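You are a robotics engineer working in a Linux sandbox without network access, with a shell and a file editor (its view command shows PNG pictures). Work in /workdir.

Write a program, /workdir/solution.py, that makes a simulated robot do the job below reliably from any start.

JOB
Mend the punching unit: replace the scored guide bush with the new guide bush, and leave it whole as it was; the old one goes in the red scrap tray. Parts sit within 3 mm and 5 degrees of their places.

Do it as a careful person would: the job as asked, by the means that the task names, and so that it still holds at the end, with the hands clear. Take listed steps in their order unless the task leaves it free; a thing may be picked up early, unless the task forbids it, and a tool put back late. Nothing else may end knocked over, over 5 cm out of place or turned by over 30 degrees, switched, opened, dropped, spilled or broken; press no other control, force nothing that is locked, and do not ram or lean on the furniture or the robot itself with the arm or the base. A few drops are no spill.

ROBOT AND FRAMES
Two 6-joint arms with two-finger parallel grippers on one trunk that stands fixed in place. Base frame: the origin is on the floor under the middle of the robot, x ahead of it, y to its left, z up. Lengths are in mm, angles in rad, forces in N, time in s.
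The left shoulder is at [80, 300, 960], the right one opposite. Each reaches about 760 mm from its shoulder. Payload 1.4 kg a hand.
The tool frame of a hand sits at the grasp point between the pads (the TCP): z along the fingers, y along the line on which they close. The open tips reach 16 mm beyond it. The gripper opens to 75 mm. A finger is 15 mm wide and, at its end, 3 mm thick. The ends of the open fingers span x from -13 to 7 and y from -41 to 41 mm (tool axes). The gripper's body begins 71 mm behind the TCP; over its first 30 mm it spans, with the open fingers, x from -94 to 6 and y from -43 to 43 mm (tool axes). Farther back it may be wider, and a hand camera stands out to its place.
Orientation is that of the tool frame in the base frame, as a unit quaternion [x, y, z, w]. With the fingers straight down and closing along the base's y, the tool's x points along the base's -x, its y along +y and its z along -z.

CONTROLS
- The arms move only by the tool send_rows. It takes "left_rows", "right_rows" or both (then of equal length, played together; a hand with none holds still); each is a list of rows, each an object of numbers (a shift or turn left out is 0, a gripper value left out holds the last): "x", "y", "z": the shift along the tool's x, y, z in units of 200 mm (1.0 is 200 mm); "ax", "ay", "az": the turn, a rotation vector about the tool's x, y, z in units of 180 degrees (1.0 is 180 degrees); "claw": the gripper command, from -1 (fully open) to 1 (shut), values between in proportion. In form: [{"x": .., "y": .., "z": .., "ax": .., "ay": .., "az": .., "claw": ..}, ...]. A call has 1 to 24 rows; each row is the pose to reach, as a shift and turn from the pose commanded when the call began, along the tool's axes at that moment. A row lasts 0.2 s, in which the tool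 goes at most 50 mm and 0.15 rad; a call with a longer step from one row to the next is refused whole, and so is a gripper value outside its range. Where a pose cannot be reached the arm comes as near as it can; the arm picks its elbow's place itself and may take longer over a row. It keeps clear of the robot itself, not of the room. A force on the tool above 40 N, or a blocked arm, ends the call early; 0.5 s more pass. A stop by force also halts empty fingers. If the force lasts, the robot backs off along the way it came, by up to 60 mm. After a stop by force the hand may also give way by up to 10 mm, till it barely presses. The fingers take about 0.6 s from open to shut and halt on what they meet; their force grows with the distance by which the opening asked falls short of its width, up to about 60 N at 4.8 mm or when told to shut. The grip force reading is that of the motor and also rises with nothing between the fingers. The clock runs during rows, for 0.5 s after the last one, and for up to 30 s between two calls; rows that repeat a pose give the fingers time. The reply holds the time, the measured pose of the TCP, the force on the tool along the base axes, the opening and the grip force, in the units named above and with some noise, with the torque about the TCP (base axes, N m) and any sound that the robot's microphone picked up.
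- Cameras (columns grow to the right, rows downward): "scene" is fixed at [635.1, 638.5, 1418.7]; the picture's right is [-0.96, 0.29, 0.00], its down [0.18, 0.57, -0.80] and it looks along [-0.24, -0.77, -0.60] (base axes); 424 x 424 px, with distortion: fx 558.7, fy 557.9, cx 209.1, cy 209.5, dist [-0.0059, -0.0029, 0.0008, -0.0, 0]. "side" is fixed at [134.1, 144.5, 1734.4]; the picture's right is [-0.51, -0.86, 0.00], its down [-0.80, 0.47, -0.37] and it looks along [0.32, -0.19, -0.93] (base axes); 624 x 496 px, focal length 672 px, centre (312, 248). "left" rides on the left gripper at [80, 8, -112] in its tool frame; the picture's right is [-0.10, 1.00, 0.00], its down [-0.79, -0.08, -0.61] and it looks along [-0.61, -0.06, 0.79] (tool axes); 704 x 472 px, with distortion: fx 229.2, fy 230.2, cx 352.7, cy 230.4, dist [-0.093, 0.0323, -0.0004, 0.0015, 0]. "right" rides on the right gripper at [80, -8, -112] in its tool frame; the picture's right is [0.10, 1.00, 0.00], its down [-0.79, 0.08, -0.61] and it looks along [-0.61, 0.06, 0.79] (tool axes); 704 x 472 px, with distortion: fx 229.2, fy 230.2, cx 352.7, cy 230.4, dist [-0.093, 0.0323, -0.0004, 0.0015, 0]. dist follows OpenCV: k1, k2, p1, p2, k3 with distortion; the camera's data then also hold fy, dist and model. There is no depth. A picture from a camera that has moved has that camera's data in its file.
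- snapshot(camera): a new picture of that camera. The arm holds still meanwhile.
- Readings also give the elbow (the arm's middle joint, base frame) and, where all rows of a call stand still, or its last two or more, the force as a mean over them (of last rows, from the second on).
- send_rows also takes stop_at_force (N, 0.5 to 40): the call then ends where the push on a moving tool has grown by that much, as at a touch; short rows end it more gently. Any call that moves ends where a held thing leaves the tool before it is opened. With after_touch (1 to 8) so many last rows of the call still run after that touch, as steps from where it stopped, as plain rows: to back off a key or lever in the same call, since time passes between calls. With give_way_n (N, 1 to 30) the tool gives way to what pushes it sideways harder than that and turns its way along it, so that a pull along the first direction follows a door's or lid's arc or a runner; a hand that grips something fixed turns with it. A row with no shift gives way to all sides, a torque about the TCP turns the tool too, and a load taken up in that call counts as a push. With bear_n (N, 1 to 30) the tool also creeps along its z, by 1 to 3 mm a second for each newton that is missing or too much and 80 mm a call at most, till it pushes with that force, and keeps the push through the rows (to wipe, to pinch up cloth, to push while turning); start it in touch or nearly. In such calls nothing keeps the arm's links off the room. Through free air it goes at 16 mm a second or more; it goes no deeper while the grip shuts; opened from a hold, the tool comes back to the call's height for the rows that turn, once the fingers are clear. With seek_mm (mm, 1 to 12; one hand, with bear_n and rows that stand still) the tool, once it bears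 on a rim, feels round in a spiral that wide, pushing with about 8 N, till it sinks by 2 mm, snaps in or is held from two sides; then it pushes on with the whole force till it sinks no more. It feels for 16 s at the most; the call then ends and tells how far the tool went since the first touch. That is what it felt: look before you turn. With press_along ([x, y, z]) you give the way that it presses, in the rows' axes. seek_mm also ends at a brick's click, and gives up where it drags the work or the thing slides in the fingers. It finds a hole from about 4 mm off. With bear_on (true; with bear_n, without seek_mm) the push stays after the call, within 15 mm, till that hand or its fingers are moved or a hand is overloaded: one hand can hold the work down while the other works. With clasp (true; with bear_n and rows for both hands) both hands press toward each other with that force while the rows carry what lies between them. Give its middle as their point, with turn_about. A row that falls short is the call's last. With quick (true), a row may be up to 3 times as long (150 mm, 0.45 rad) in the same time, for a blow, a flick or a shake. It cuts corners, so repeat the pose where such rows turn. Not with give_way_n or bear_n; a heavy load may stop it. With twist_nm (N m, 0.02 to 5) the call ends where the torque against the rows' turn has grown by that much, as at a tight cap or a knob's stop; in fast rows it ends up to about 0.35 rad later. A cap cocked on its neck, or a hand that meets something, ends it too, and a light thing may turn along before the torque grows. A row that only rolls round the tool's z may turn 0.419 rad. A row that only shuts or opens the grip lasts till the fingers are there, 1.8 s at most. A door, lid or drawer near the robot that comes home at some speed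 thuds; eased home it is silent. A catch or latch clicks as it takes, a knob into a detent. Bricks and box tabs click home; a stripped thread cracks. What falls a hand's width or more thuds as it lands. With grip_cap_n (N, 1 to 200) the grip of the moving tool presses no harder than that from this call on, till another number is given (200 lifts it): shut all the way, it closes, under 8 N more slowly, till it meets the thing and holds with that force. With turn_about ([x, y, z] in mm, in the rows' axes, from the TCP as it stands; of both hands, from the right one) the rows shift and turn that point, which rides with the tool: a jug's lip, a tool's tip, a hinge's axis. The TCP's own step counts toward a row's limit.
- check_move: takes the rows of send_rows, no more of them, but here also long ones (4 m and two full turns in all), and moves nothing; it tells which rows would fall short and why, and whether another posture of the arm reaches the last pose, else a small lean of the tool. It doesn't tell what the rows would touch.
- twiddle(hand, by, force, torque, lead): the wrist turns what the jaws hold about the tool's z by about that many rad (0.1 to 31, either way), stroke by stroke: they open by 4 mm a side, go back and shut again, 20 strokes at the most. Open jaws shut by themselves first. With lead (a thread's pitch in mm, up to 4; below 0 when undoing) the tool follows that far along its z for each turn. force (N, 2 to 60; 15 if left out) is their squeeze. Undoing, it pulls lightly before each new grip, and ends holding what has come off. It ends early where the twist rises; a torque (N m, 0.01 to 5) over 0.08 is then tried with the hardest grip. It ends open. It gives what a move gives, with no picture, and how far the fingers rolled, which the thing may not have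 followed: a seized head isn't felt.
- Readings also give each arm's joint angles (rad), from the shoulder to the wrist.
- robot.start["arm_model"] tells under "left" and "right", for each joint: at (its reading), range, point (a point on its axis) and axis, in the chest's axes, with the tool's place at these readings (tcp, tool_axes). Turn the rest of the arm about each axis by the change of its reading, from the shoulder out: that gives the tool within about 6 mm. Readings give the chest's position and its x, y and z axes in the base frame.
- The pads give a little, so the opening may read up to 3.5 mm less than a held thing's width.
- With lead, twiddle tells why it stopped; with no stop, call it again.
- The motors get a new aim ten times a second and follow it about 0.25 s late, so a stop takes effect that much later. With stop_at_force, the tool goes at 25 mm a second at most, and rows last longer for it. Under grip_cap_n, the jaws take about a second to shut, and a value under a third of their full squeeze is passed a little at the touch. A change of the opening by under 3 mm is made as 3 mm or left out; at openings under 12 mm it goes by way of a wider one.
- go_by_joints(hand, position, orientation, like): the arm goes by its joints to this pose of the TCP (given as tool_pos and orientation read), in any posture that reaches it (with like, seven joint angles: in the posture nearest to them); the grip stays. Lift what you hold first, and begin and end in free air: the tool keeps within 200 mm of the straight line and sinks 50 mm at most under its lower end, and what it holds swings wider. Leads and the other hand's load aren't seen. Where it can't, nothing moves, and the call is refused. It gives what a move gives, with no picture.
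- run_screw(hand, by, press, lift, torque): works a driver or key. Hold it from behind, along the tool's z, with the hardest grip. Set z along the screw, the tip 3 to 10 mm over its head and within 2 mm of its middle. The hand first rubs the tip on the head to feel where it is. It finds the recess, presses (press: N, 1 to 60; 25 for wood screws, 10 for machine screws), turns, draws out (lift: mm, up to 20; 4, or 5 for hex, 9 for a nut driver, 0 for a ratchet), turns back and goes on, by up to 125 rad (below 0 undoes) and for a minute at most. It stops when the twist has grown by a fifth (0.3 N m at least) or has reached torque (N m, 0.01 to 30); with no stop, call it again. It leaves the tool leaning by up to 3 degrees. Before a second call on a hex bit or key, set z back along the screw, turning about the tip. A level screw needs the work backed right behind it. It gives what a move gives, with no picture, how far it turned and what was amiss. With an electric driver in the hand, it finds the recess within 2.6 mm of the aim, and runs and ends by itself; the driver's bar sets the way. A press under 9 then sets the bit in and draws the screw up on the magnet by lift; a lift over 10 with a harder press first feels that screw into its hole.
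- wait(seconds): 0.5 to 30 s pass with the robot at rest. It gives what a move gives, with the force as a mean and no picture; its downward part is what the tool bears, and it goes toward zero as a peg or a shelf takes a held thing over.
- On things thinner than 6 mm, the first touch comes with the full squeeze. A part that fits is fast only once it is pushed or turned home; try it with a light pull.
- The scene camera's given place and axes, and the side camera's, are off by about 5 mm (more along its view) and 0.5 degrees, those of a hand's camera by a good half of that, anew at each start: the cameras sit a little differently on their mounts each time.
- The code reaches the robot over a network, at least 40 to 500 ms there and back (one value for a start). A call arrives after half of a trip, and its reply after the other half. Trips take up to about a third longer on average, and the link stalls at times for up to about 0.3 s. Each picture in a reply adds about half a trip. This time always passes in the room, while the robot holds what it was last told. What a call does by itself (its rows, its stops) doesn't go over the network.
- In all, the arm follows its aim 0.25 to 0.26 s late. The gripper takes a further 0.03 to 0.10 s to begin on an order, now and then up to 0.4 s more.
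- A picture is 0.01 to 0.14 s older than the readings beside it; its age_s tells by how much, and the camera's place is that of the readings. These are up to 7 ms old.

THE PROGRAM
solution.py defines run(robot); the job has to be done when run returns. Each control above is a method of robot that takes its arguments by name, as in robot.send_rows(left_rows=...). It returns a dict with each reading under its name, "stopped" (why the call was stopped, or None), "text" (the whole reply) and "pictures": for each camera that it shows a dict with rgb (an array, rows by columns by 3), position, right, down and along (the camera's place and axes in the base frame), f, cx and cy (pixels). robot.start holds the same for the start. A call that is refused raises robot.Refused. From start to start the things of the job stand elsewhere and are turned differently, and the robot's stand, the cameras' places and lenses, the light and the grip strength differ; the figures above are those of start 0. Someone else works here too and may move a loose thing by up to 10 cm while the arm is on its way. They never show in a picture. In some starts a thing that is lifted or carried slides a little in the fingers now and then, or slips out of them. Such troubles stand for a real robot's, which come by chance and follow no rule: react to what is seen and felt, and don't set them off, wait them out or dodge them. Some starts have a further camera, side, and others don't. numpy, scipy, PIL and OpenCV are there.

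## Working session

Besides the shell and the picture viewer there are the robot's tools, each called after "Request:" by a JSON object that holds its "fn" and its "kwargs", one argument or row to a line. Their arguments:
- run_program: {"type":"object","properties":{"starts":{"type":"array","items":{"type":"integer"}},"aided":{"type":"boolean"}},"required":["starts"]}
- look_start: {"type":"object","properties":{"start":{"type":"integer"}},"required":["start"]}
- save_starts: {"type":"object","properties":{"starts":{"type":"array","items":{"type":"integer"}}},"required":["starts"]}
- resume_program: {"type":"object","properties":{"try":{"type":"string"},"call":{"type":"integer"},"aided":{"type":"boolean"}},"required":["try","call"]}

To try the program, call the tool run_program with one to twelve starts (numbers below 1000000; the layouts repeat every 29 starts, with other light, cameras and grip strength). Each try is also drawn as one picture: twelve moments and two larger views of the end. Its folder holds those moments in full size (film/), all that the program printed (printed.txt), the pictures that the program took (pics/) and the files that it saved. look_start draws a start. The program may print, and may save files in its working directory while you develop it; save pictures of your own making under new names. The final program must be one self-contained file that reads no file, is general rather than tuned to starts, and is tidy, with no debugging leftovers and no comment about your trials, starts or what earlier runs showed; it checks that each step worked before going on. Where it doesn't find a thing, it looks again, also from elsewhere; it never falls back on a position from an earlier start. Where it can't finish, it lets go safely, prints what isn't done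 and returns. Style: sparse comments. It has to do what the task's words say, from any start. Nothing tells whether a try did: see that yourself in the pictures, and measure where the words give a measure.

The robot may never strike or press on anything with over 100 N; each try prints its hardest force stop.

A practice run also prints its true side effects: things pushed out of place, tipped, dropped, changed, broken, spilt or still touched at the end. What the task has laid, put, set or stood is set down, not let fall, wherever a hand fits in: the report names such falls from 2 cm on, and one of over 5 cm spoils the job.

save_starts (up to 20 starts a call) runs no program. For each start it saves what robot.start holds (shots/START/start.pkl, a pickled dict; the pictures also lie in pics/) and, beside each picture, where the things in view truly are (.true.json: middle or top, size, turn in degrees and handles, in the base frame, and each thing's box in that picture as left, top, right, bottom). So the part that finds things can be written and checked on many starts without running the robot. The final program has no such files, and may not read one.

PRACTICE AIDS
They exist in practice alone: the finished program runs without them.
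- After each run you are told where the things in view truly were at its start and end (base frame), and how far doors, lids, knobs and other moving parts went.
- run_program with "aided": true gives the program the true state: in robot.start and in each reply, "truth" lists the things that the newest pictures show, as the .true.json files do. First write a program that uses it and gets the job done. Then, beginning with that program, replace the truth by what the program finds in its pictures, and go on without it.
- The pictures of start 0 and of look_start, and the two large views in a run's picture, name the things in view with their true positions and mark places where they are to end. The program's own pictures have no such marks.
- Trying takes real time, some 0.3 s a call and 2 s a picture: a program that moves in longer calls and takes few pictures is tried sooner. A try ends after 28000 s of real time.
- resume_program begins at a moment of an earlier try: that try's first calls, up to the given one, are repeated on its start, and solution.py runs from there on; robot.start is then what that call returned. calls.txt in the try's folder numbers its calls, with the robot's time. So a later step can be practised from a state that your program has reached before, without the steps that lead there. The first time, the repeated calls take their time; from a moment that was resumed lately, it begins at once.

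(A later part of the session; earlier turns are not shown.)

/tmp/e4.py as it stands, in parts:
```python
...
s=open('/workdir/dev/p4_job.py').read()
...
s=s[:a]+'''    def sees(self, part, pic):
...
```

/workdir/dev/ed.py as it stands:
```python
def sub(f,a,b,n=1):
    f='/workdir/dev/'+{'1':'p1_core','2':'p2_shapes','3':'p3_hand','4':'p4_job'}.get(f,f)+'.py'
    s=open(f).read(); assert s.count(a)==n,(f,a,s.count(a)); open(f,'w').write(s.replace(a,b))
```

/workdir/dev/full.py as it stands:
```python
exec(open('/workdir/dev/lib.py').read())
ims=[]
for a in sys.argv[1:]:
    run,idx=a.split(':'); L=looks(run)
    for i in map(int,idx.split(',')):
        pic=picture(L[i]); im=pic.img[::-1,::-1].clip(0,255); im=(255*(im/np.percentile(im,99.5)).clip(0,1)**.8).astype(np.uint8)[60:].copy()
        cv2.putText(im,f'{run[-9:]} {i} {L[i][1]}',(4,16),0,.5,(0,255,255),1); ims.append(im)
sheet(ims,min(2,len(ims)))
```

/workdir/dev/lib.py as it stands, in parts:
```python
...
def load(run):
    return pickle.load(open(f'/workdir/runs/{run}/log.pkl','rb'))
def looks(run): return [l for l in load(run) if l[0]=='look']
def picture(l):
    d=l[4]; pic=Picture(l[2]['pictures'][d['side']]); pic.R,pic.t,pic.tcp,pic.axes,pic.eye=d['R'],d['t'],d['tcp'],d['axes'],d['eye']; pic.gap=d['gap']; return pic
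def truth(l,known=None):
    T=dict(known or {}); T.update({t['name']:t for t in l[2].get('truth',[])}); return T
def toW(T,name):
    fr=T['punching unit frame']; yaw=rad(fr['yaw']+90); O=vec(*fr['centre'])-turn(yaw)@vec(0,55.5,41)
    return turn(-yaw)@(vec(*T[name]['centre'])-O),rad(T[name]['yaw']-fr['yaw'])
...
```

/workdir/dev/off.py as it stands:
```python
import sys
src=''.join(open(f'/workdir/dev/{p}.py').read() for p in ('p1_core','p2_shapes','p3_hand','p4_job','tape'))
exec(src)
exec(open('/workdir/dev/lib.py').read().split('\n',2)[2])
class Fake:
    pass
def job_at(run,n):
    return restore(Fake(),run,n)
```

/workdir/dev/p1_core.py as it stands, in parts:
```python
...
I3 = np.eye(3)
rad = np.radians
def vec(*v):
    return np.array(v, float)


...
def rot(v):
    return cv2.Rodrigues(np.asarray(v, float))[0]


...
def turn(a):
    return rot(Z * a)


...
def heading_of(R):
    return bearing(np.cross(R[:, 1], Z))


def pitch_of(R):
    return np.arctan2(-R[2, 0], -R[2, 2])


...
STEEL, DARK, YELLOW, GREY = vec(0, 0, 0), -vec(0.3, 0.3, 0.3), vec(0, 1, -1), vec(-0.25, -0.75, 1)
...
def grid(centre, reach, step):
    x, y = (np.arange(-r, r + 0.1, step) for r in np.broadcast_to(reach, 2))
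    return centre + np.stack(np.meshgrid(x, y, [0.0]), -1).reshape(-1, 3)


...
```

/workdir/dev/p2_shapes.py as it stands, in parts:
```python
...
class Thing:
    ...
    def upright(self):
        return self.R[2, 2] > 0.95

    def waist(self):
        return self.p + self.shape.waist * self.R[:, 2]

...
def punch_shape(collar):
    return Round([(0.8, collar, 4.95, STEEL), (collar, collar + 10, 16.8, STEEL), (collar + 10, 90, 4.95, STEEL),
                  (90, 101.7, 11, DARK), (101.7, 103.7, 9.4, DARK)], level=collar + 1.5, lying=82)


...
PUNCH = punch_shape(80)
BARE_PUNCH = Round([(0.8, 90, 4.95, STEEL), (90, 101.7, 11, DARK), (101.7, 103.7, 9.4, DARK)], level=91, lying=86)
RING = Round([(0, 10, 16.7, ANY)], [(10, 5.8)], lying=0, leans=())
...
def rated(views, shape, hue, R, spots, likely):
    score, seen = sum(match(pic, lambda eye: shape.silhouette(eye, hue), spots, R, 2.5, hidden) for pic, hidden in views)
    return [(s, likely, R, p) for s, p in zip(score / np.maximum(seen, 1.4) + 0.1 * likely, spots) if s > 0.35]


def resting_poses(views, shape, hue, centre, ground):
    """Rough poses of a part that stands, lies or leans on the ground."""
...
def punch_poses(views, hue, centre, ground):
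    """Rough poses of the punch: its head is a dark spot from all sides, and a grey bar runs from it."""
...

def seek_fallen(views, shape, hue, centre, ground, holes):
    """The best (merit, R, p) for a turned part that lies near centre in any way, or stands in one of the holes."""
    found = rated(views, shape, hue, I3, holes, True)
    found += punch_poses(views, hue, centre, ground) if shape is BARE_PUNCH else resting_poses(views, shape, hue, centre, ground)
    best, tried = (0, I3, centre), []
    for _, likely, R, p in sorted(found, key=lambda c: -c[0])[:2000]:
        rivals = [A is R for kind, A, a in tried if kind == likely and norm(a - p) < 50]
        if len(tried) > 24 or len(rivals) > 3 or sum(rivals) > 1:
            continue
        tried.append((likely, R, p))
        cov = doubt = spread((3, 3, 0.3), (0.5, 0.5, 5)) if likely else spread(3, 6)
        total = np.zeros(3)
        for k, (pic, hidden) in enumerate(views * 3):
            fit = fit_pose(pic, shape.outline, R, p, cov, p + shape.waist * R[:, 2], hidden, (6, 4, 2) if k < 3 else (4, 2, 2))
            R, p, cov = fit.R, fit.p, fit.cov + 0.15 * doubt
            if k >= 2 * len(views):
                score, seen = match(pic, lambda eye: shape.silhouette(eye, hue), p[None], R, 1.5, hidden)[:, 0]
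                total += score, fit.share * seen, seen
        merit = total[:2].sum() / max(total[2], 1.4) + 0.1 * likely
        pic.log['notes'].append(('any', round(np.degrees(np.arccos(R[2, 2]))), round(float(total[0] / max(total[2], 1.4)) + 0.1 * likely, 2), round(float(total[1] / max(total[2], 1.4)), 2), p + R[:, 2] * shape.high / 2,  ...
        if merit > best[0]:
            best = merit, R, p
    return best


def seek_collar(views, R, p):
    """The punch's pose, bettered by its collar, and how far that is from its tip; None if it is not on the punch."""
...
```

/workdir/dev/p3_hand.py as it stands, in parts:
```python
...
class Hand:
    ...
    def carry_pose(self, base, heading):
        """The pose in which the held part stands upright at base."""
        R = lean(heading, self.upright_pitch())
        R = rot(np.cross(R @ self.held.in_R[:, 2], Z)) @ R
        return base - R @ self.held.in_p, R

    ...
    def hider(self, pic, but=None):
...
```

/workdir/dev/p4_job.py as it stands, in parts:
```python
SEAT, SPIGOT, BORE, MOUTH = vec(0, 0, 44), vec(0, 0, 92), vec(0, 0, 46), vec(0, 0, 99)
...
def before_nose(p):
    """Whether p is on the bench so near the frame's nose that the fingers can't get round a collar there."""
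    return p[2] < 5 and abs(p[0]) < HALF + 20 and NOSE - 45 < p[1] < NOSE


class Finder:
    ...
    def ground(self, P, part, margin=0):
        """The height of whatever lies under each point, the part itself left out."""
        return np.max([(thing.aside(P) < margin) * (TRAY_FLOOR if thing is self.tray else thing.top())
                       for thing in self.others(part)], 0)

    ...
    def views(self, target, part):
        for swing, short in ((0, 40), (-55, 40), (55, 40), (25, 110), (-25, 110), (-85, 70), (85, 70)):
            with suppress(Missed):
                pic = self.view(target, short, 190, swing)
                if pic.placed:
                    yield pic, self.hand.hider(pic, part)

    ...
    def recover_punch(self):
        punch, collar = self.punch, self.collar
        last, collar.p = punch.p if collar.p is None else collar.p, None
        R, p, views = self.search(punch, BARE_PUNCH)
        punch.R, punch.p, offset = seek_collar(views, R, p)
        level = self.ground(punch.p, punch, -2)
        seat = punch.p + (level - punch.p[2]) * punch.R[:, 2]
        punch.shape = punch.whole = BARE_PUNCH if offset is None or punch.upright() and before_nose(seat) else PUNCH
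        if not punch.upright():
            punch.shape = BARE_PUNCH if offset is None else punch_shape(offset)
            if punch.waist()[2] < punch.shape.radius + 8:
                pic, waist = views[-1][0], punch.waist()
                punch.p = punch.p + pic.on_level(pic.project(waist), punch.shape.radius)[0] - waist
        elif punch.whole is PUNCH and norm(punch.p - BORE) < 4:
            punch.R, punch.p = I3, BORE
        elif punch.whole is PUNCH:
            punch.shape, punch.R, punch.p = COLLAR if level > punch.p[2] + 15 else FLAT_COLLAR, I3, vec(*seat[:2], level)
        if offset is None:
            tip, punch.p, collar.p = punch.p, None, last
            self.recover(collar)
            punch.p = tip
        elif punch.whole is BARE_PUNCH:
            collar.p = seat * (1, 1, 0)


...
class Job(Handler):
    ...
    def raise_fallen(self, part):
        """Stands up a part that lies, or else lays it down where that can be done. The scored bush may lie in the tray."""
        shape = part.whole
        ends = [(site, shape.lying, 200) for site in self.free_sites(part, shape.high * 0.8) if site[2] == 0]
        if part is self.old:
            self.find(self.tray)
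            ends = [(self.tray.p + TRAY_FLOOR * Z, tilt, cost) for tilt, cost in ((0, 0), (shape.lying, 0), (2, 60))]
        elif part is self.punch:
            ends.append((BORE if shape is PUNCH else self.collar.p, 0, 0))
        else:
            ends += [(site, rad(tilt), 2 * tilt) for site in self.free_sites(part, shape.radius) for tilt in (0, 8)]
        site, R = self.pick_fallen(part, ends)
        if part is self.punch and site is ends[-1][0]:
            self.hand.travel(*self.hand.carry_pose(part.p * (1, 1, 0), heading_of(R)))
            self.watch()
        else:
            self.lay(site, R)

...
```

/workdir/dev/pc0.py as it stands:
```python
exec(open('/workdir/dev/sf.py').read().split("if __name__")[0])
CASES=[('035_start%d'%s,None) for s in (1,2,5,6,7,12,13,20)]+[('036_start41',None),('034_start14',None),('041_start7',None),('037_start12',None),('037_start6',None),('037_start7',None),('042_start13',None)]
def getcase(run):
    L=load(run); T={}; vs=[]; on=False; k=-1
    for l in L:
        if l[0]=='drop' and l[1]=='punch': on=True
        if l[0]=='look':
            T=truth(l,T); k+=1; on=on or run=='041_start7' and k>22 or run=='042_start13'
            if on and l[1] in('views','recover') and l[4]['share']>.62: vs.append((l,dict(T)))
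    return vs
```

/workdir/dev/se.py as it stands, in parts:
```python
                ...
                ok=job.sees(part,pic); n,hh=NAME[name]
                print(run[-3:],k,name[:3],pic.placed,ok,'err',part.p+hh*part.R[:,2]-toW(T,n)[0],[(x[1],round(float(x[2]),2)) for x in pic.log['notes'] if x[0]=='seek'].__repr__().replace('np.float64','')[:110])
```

View /tmp/v.png

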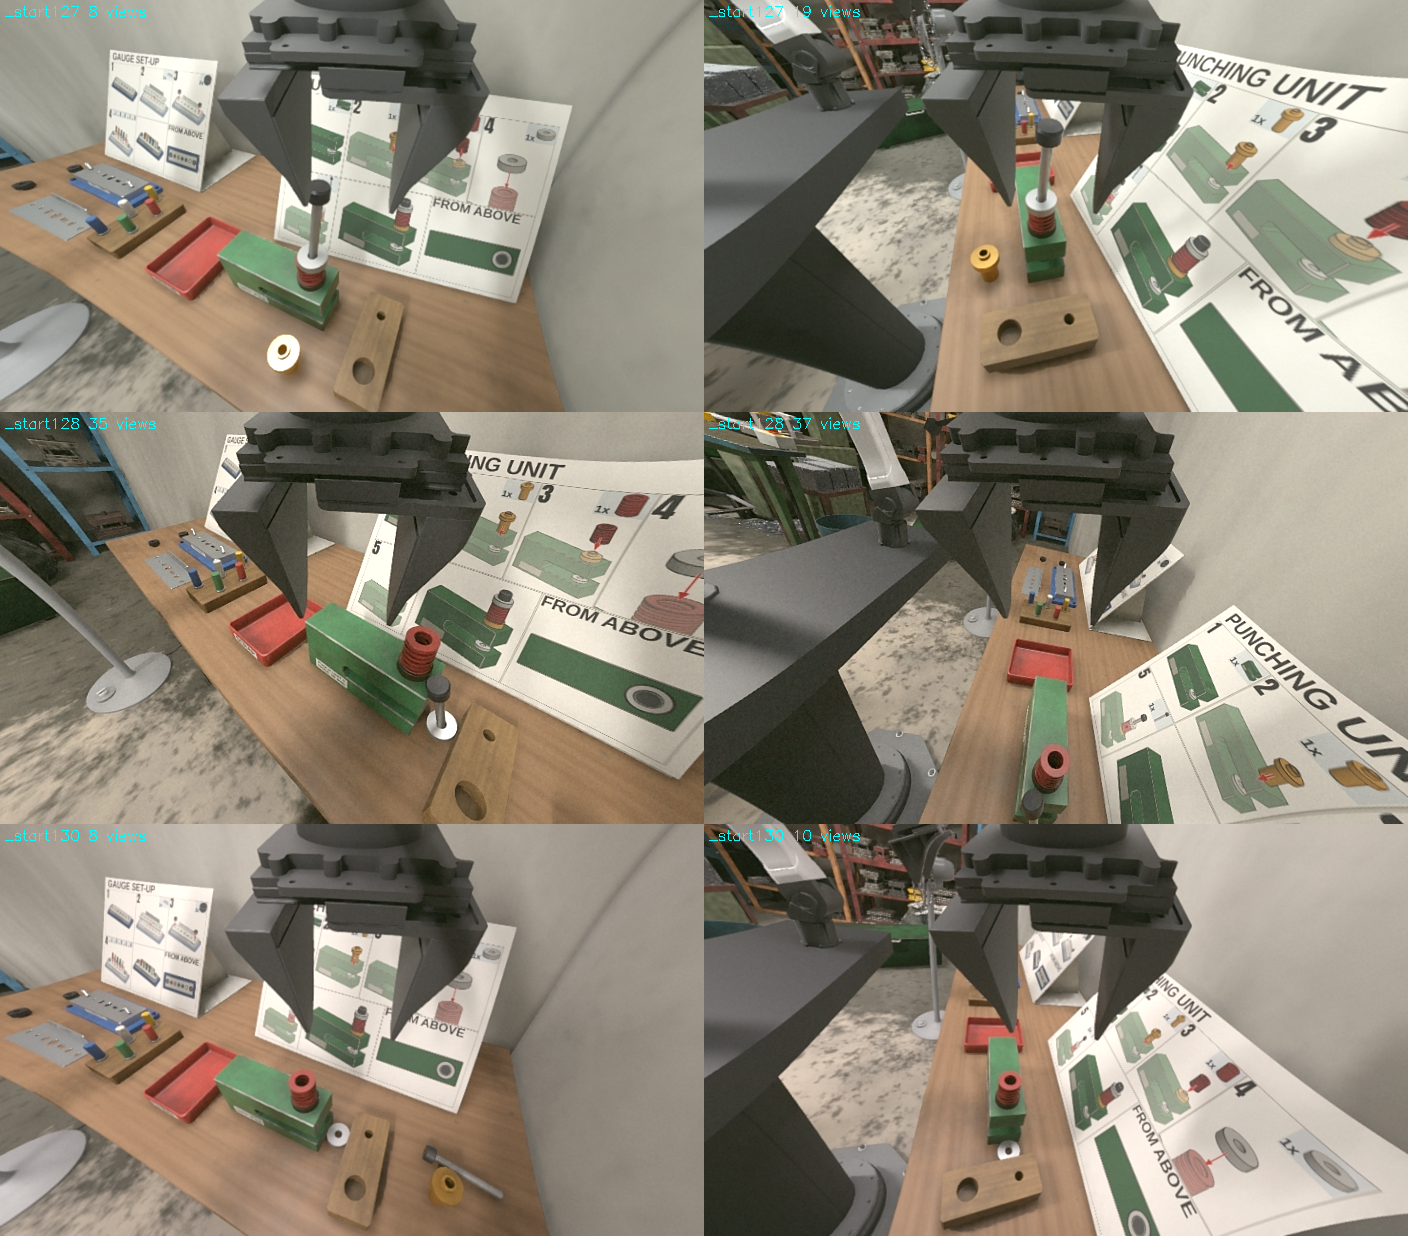

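```bash
cd /workdir; cat > /tmp/a.py <<'E'
exec(open('/workdir/dev/off.py').read())
run='053_start131'; call=0
job=job_at(run,77); h=job.hand
for l in load(run):
    call+=l[0] in('send','look')
    if l[0]=='send' and 74<=call<=81:
        r=l[2]; p,R=l[5]; W=lambda v: turn(-h.state[6])@(vec(*v)-h.state[7:])
        print(call,l[7],'tcp',p,'hd',round(np.degrees(heading_of(R))),'pitch',round(np.degrees(pitch_of(R))),'wrist',p+R@vec(-40,0,-166),'elbow',W(r['right_elbow']),np.round(r['right_joint angles'],2).tolist(),(r['stopped'] or '')[30:130])
print(W(h.shoulder))
E
python3 /tmp/a.py; ls runs/053_start131/film | head -20; python3 dev/show.py 053_start128 32 38 | cut -c1-420;  python3 dev/full.py 053_start128:32,33,34,36
```

```text
74 3 tcp [   3.  -167.5   30.1] hd 85 pitch -26 wrist [ 14.3 -58.4 161. ] elbow [-187.4 -116.7  365.3] [0.28, 0.97, 0.0, 1.44, 0.84, 2.07, -1.22] 
76 17 tcp [   2.2 -165.4  134.8] hd 85 pitch -26 wrist [ 15.3 -57.9 266.8] elbow [-218.2 -125.   403.4] [0.29, 0.78, 0.0, 1.32, 1.15, 2.05, -1.22] 
77 22 tcp [  -2.8 -217.8  140.3] hd 30 pitch 55 wrist [-103.4 -269.3  268.3] elbow [-341.5 -204.4  473.5] [-0.3, 0.23, 0.0, 2.28, -0.19, 0.93, -0.67] : the arm was blocked (forearm on something outside); the commanded pose is now the measured one
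78 5 tcp [ -15.3 -213.5  165.3] hd 31 pitch 52 wrist [-105.9 -268.8  299. ] elbow [-361.4 -198.2  477.6] [-0.3, 0.15, 0.0, 2.2, 0.05, 0.93, -0.67] 
79 11 tcp [  25.3 -228.7  158.8] hd 28 pitch 64 wrist [ -97.9 -277.6  266.4] elbow [-331.3 -209.6  470.4] [-0.32, 0.27, 0.0, 2.3, -0.46, 0.88, -0.62] 
80 2 tcp [  27.4 -222.   161.7] hd 29 pitch 64 wrist [ -96.2 -272.3  268.3] elbow [-332.6 -208.4  471.4] [-0.3, 0.27, 0.0, 2.3, -0.46, 0.88, -0.61] 
81 13 tcp [ -52.9 -202.3  162.4] hd 28 pitch 56 wrist [-154.4 -256.3  288.7] elbow [-400.  -185.4  480.4] [-0.31, -0.01, 0.0, 2.45, -0.14, 0.91, -0.6] 
[-417.1 -180.3  175.4]
00_0s.png
01_32s.png
02_51s.png
03_63s.png
04_73s.png
05_85s.png
06_140s.png
07_182s.png
08_236s.png
09_266s.png
10_298s.png
11_325s.png
32 c118 views 0.88/292 tcp(-30.0 -49.0 262.4) g53.0 
33 c121 views 0.96/162 tcp(-25.0 -13.3 297.1) g53.0 
34 c125 views 0.75/113 tcp(-7.5 -78.2 306.5) g53.0 any 0 0.46 0.31 (0.8 1.8 97.8) 0|any 1 0.44 0.31 (0.1 0.8 99.9) 0|any 69 0.49 0.46 (-22.5 -67.6 21.7) 0|any 8 0.25 0.33 (103.3 5.8 50.4) 0|any 42 0.19 0.35 (108.2 51.6 28.8) 0|any 45 0.1 0.3 (114.7 56.4 44.2) 0|any 37 0.26 0.43 (127.0 57.1 33.5) 0|any 52 0.24 0.33 (119.9 50.6 20.5) 0|any 100 0.05 0.26 (167.9 -15.6 86.3) 0|collar 0.84 14 11
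35 c127 views 0.93/246 tcp(-70.2 33.5 192.0) g53.0 
36 c129 views 0.93/254 tcp(-75.4 68.7 189.1) g53.0 
37 c133 views 0.73/229 tcp(-43.9 8.5 310.7) g53.0 any 18 0.49 0.82 (-4.9 -39.2 48.4) 0|any 37 0.11 0.31 (111.5 44.1 53.9) 0|any 75 0.25 0.4 (-20.4 126.1 5.5) 0|any 52 0.1 0.25 (84.3 45.7 61.9) 0|any 97 0.24 0.34 (-70.7 210.2 20.1) 0|any 76 0.15 0.39 (-67.5 208.7 19.6) 0|any 55 0.42 0.36 (-37.3 97.5 42.7) 0|any 76 0.18 0.4 (-22.3 127.2 4.1) 0|any 62 0.26 0.33 (-14.4 123.1 9.4) 0|any 34 0.11 0.35 (66.1 -4.4 56.8) 0|any
   found punch (5.6 -52.7 9.2) (-0.2 0.2 0.9) 8.0
```

View /tmp/v.png

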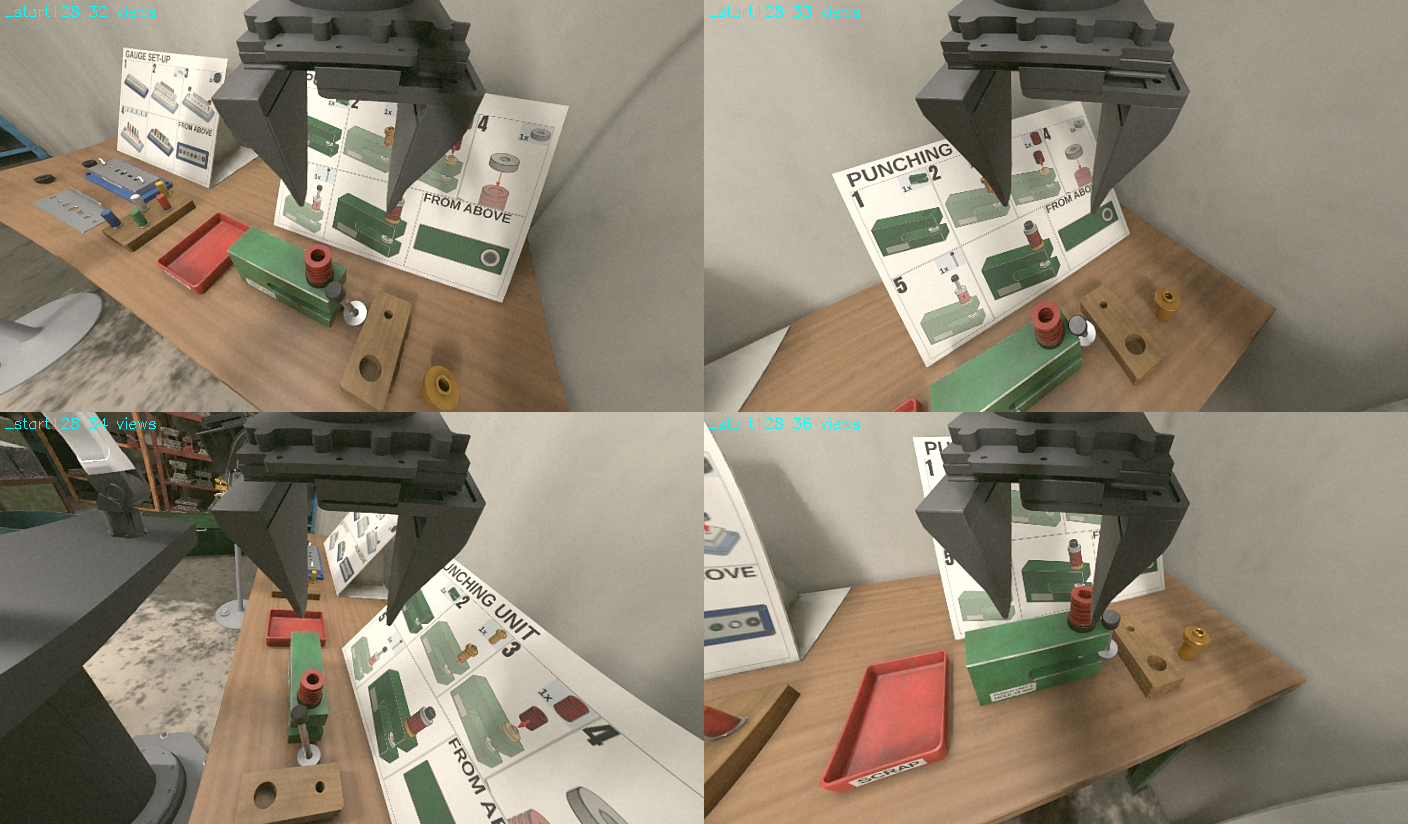

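```bash
cd /workdir; cat dev/pc.py; cat > /tmp/e.py <<'E'
exec(open('/workdir/dev/ed.py').read())
sub('2','''        return self.R[2, 2] > 0.95
''','''        return self.R[2, 2] > (0.92 if self.shape is BARE_PUNCH else 0.95)
''')
sub('2','''def seek_fallen(views''','''def standing_poses(views, hue, centre, ground):
    """Rough poses of the punch if it stands in its collar."""
    spots = grid(centre, 110, 2.5)
    rings = rated(views, RING, GREY, I3, spots + ground(spots)[:, None] * Z, False)
    for _, _, _, p in sorted(rings, key=lambda c: -c[0])[:1]:
        for v in grid(np.zeros(3), 21, 3):
            R = rot(rad(v))
            yield from rated(views, punch_shape(1), hue, R, (p + 5 * (Z - R[:, 2]))[None], False)


def seek_fallen(views''')
sub('2','''    found += punch_poses(views, hue, centre, ground) if shape is BARE_PUNCH else resting_poses(views, shape, hue, centre, ground)
''','''    if shape is BARE_PUNCH:
        found += [*punch_poses(views, hue, centre, ground), *standing_poses(views, hue, centre, ground)]
    else:
        found += resting_poses(views, shape, hue, centre, ground)
''')
sub('4','''        punch.R, punch.p, offset = seek_collar(views, R, p)
''','''        punch.shape, (punch.R, punch.p, offset) = BARE_PUNCH, seek_collar(views, R, p)
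''')
sub('4','''        punch.shape = punch.whole = BARE_PUNCH if offset is None or punch.upright() and before_nose(seat) else PUNCH
''','''        punch.whole = BARE_PUNCH if offset is None or punch.upright() and before_nose(seat) else PUNCH
''')
sub('4','''            punch.R, punch.p = I3, BORE
''','''            punch.shape, punch.R, punch.p = PUNCH, I3, BORE
''')
sub('4','''            collar.p = seat * (1, 1, 0)
''','''            punch.p = collar.p = seat * (1, 1, 0)
''')
sub('4','''self.hand.carry_pose(part.p * (1, 1, 0), heading_of(R)))''','''self.hand.carry_pose(vec(-60, part.p[1] / 4, 0), heading_of(R)))''')
E
python3 /tmp/e.py
```

```text
exec(open('/workdir/dev/pc0.py').read())
out={}
for run,_ in CASES[int(sys.argv[1])::2]:
    vs=getcase(run)
    for gi,g in enumerate((vs[:3],vs[3:6])):
        if not g: continue
        c=dict(vs=[v[0] for v in g],part='punch'); F,part,views,target=setup(c); T=g[-1][1]; tr=toW(T,'headed punch')[0]
        t=time.time(); m,R,p=seek_fallen(views,BARE_PUNCH,DARK+GREY,target,lambda P:F.ground(P,part,-2),part.home+np.arange(0,56,2)[:,None]*Z)
        N=[n for v in views for n in v[0].log['notes'] if n[0]=='any']
        b=lambda N: max([(round(n[2]+n[3],2),n[2],n[3]) for n in N],default='')
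        out[run,gi]=(m,R,p,c,T); R,p,_=seek_collar(views,R,p); ct=(toW(T,'spring collar')[0]-p)
        print(run[2:],gi,int(np.abs(tr-target)[:2].max()),round(m,2),round(np.degrees(np.arccos(R[2,2]))),T['headed punch'].get('tilt'),'err',(p+52*R[:,2]-tr).round(),'good',b([n for n in N if norm(n[4]-tr)<9]),'bad',b([n for n in N if norm(n[4]-tr)>=9]),views[-1][0].log['notes'][-1][1:],round(ct@R[:,2]-5) if norm(np.cross(ct,R[:,2]))<12 else None,flush=True)
pickle.dump(out,open('/tmp/pc%s.pkl'%sys.argv[1],'wb'))
```

```bash
cd /workdir; cat > dev/pr.py <<'E'
# offline: first three placed views after each punch drop -> recover_punch
exec(open('/workdir/dev/off.py').read())
for run in sys.argv[1:]:
    call=0; T={}; vs=None
    for l in load(run):
        call+=l[0] in('send','look')
        if l[0]=='drop' and l[1]=='punch': vs=[]
        if l[0]=='look':
            T=truth(l,T); d=l[4]
            if vs is not None and l[1]=='views' and d.get('placed',d['share']>.62):
                vs.append(l)
                if len(vs)==3:
                    job=job_at(run,call-1); job.hand.gap=d['gap']; views=[]
                    for v in vs:
                        pic=picture(v); pic.log=dict(notes=[]); views.append((pic,job.hand.hider(pic,job.punch)))
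                    t=time.time(); part=job.punch; tr=toW(T,'headed punch')[0]
                    m,R,p=seek_fallen(views,BARE_PUNCH,part.hue,part.waist()*(1,1,0),lambda P:job.ground(P,part,-2),part.home+np.arange(0,56,2)[:,None]*Z)
                    R,p,off=seek_collar(views,R,p)
                    print(run,f'{time.time()-t:.0f}s merit {m:.2f} tilt {np.degrees(np.arccos(R[2,2])):.0f} T{T["headed punch"].get("tilt")} off {off} err',p+52*R[:,2]-tr,'tip',p,flush=True); vs=None
E
(python3 dev/pr.py 053_start127 053_start128 053_start130 049_start100 035_start20 > /tmp/o1 2>&1 &  python3 dev/pr.py 053_start126 053_start129 035_start7 035_start12 035_start6 035_start1 > /tmp/o2 2>&1; wait); cat /tmp/o1 /tmp/o2 | tail -20
```

```text
Traceback (most recent call last):
  File "/workdir/dev/pr.py", line 16, in <module>
    t=time.time(); part=job.punch; tr=toW(T,'headed punch')[0]
      ^^^^
NameError: name 'time' is not defined. Did you forget to import 'time'?
Traceback (most recent call last):
  File "/workdir/dev/pr.py", line 16, in <module>
    t=time.time(); part=job.punch; tr=toW(T,'headed punch')[0]
      ^^^^
NameError: name 'time' is not defined. Did you forget to import 'time'?
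```

```bash
cd /workdir; sed -i '2a import time' dev/pr.py; (python3 dev/pr.py 053_start127 053_start128 053_start130 049_start100 035_start20 > /tmp/o1 2>&1 &  python3 dev/pr.py 053_start126 053_start129 035_start7 035_start12 035_start6 035_start1 > /tmp/o2 2>&1; wait); cat /tmp/o1 /tmp/o2 | tail -20
```

```text
053_start127 28s merit 1.24 tilt 8 T8 off 3 err [ 1.9 -0.8 -2.6] tip [ -0.3  -5.7 124. ]
053_start128 27s merit 1.61 tilt 3 T0 off 3 err [0.7 0.9 0.3] tip [ 15.3 -70.9  30.3]
053_start128 24s merit 0.77 tilt 0 T19 off None err [ 5.8 42.3 48. ] tip [ 0.5  1.7 46. ]
053_start130 32s merit 0.75 tilt 45 T86 off None err [109.  166.7 -15.3] tip [133.7 -86.5 -44. ]
049_start100 28s merit 1.49 tilt 8 T9 off 3 err [-0.3  1.  -1.1] tip [  5.3 -81.2  29.4]
035_start20 32s merit 0.68 tilt 38 T86 off None err [112.  345.3  24.6] tip [109.1  94.3  -8.4]
053_start126 31s merit 1.87 tilt 1 T0 off 78 err [-0.3 -0.2  0.1] tip [ 0.  -0.  46.1]
053_start126 28s merit 1.46 tilt 1 T0 off 3 err [-0.7  3.8 -0.5] tip [  3.9 -71.   29.5]
053_start129 29s merit 1.54 tilt 67 T82 off 77 err [-0.3  8.3 -5. ] tip [  53.7 -245.3  -13. ]
035_start7 27s merit 1.25 tilt 7 T8 off 1 err [ 1.6  0.9 -1.5] tip [  4.3 -46.2  -1.1]
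035_start12 27s merit 1.26 tilt 11 T14 off None err [0.9 2.8 1.8] tip [ 11.1 -47.    1.8]
035_start6 30s merit 0.63 tilt 1 T82 off None err [ 28.9 216.6 137.5] tip [ 1.8  4.6 97.5]
035_start1 28s merit 1.46 tilt 7 T5 off 33 err [-0.5 -0.3 -0.7] tip [-4.6 -2.2 98.7]
```

```bash
cd /workdir; cat > /tmp/a.py <<'E'
exec(open('/workdir/dev/off.py').read())
for run,idx,call in (('053_start128',(32,33,34),124),('035_start12',None,None)):
    L=looks(run)
    if not idx:
        idx=[k for k,l in enumerate(L) if l[1]=='views' and l[4]['share']>.62][:3]; call=30
    job=job_at(run,call); views=[]; T={}
    for l in L[:idx[-1]+1]: T=truth(l,T)
    for i in idx:
        pic=picture(L[i]); pic.log=dict(notes=[]); views.append((pic,job.hand.hider(pic,job.punch)))
    part=job.punch; g=lambda P:job.ground(P,part,-2); c=part.waist()*(1,1,0)
    print(toW(T,'spring collar')[0],T['spring collar'].get('tilt'),toW(T,'headed punch')[0])
    spots = grid(c, 110, 2.5)
    rings = sorted(rated(views, RING, GREY, I3, spots + g(spots)[:, None] * Z, False),key=lambda c:-c[0])
    print([(round(r[0],2),r[3]) for r in rings[:3]])
    S=sorted(standing_poses(views,part.hue,c,g),key=lambda c:-c[0]); print([(round(s[0],2),s[3]+52*s[2][:,2]) for s in S[:3]])
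    m,R,p=seek_fallen(views,BARE_PUNCH,part.hue,c,g,part.home+np.arange(0,56,2)[:,None]*Z); seek_collar(views,R,p)
    print([n[1:] for n in views[-1][0].log['notes']][:5],views[-1][0].log['notes'][-1])
E
python3 /tmp/a.py | sed 's/np.float64//g; s/array//g'
```

```text
[  5.  -50.5   8. ] 13 [ -5.  -40.5  50. ]
[((0.92), ([  5.1, -48.4,   0. ])), ((0.9), ([  5.1, -45.9,   0. ])), ((0.9), ([  7.6, -48.4,   0. ]))]
[((0.78), ([ -4.4, -31.7,  47.9])), ((0.76), ([ -2. , -31.6,  48.3])), ((0.74), ([  0.3, -31.6,  48.6]))]
[(24, 0.01, 0.57, ([ -7. , -27.7,  44.6]), 0), (21, 0.07, 0.51, ([ -2.4, -28.7,  47.9]), 0), (21, 0.07, 0.54, ([ -2.5, -28.6,  47.7]), 0), (21, 0.05, 0.54, ([ -2.4, -28.8,  48.1]), 0), (0, 0.46, 0.31, ([ 0.8,  1.8, 97.8]), 0)] ('collar', (0.01), np.int64(35), np.int64(165))
[  9.  -51.5   7. ] 7 [ 10.  -39.5  51. ]
[((0.86), ([  9.3, -50.9,   0. ])), ((0.85), ([  6.8, -50.9,   0. ])), ((0.83), ([ 11.8, -50.9,   0. ]))]
[((0.75), ([ 11.7, -38.7,  50.3])), ((0.74), ([  9.3, -41.1,  51. ])), ((0.71), ([  9.3, -38.7,  50.4]))]
[(13, 0.52, 0.72, ([ 10.8, -39. ,  51.6]), 0), (11, 0.55, 0.71, ([ 10.9, -36.8,  52.6]), 0), (12, 0.52, 0.72, ([ 11. , -36.8,  52.6]), 0), (15, 0.51, 0.74, ([ 11. , -40.8,  50.3]), 0), (68, 0.35, 0.37, ([ 99.5, -13.1,  22.5]), 0)] ('collar', (0.83), np.int64(-7), np.int64(33))
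```

```bash
cd /workdir; ls; ls dev dev/old; wc -l dev/p*.py solution.py
```

```text
dev
pics
runs
shots
show_truth.py
solution.py
start0
dev:
an1.py
an10.py
an11.py
an12.py
an13.py
an14.py
an15.py
an16.py
an17.py
an2.py
an3.py
an4.py
an5.py
an6.py
an7.py
an8.py
an9.py
base.py
build.py
cal.py
e1.py
e2.py
e3.py
e4.py
e5.py
ed.py
em.py
full.py
h0.py
h1.py
kin.py
lag.py
lay.py
lib.py
mkr.py
off.py
old
ov.py
ovl.py
p1_core.py
p2_shapes.py
p3_hand.py
p4_job.py
pc.py
pc0.py
peck.py
pics.py
pr.py
rt.py
rubs.py
s1.py
se.py
sf.py
sfd.py
sfv.py
sheet.py
sheet2.py
show.py
slides.py
state136.pkl
sum.py
t_punch.txt
t_refit.txt
tape.py
tr.py
tw.py
unp.py
unp2.py
v1.py
v2.py
v3.py
vis0.py
x1.py
x2.py
x3.py
x4.py
x5.py
xd.py
xp.py
xq.py
xr.py
xt.py

dev/old:
ctx10a
ctx11a
ctx12a
ctx12b
ctx6
ctx7a
ctx7b
ctx8a
ctx9a
fallback_026.py
fallback_054.py
p1_core.py
p2_shapes.py
p3_hand.py
p3_hand_ctx4.py
p4_job.py
p4_job_ctx4.py
   290 dev/p1_core.py
   393 dev/p2_shapes.py
   340 dev/p3_hand.py
   759 dev/p4_job.py
    13 dev/pc.py
    10 dev/pc0.py
    10 dev/peck.py
     6 dev/pics.py
    20 dev/pr.py
  1736 solution.py
  3577 total
```

```bash
cd /workdir; for f in p1_core.py p2_shapes.py p3_hand.py p4_job.py; do diff dev/old/ctx12b/$f dev/$f; done
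```

```text
129c129
<         return self.R[2, 2] > 0.95
---
>         return self.R[2, 2] > (0.92 if self.shape is BARE_PUNCH else 0.95)
323a324,333
> def standing_poses(views, hue, centre, ground):
>     """Rough poses of the punch if it stands in its collar."""
>     spots = grid(centre, 110, 2.5)
>     rings = rated(views, RING, GREY, I3, spots + ground(spots)[:, None] * Z, False)
>     for _, _, _, p in sorted(rings, key=lambda c: -c[0])[:1]:
>         for v in grid(np.zeros(3), 21, 3):
>             R = rot(rad(v))
>             yield from rated(views, punch_shape(1), hue, R, (p + 5 * (Z - R[:, 2]))[None], False)
> 
> 
327c337,340
<     found += punch_poses(views, hue, centre, ground) if shape is BARE_PUNCH else resting_poses(views, shape, hue, centre, ground)
---
>     if shape is BARE_PUNCH:
>         found += [*punch_poses(views, hue, centre, ground), *standing_poses(views, hue, centre, ground)]
>     else:
>         found += resting_poses(views, shape, hue, centre, ground)
201c201
<         punch.R, punch.p, offset = seek_collar(views, R, p)
---
>         punch.shape, (punch.R, punch.p, offset) = BARE_PUNCH, seek_collar(views, R, p)
204c204
<         punch.shape = punch.whole = BARE_PUNCH if offset is None or punch.upright() and before_nose(seat) else PUNCH
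---
>         punch.whole = BARE_PUNCH if offset is None or punch.upright() and before_nose(seat) else PUNCH
211c211
<             punch.R, punch.p = I3, BORE
---
>             punch.shape, punch.R, punch.p = PUNCH, I3, BORE
219c219
<             collar.p = seat * (1, 1, 0)
---
>             punch.p = collar.p = seat * (1, 1, 0)
689c689
<             self.hand.travel(*self.hand.carry_pose(part.p * (1, 1, 0), heading_of(R)))
---
>             self.hand.travel(*self.hand.carry_pose(vec(-60, part.p[1] / 4, 0), heading_of(R)))
```

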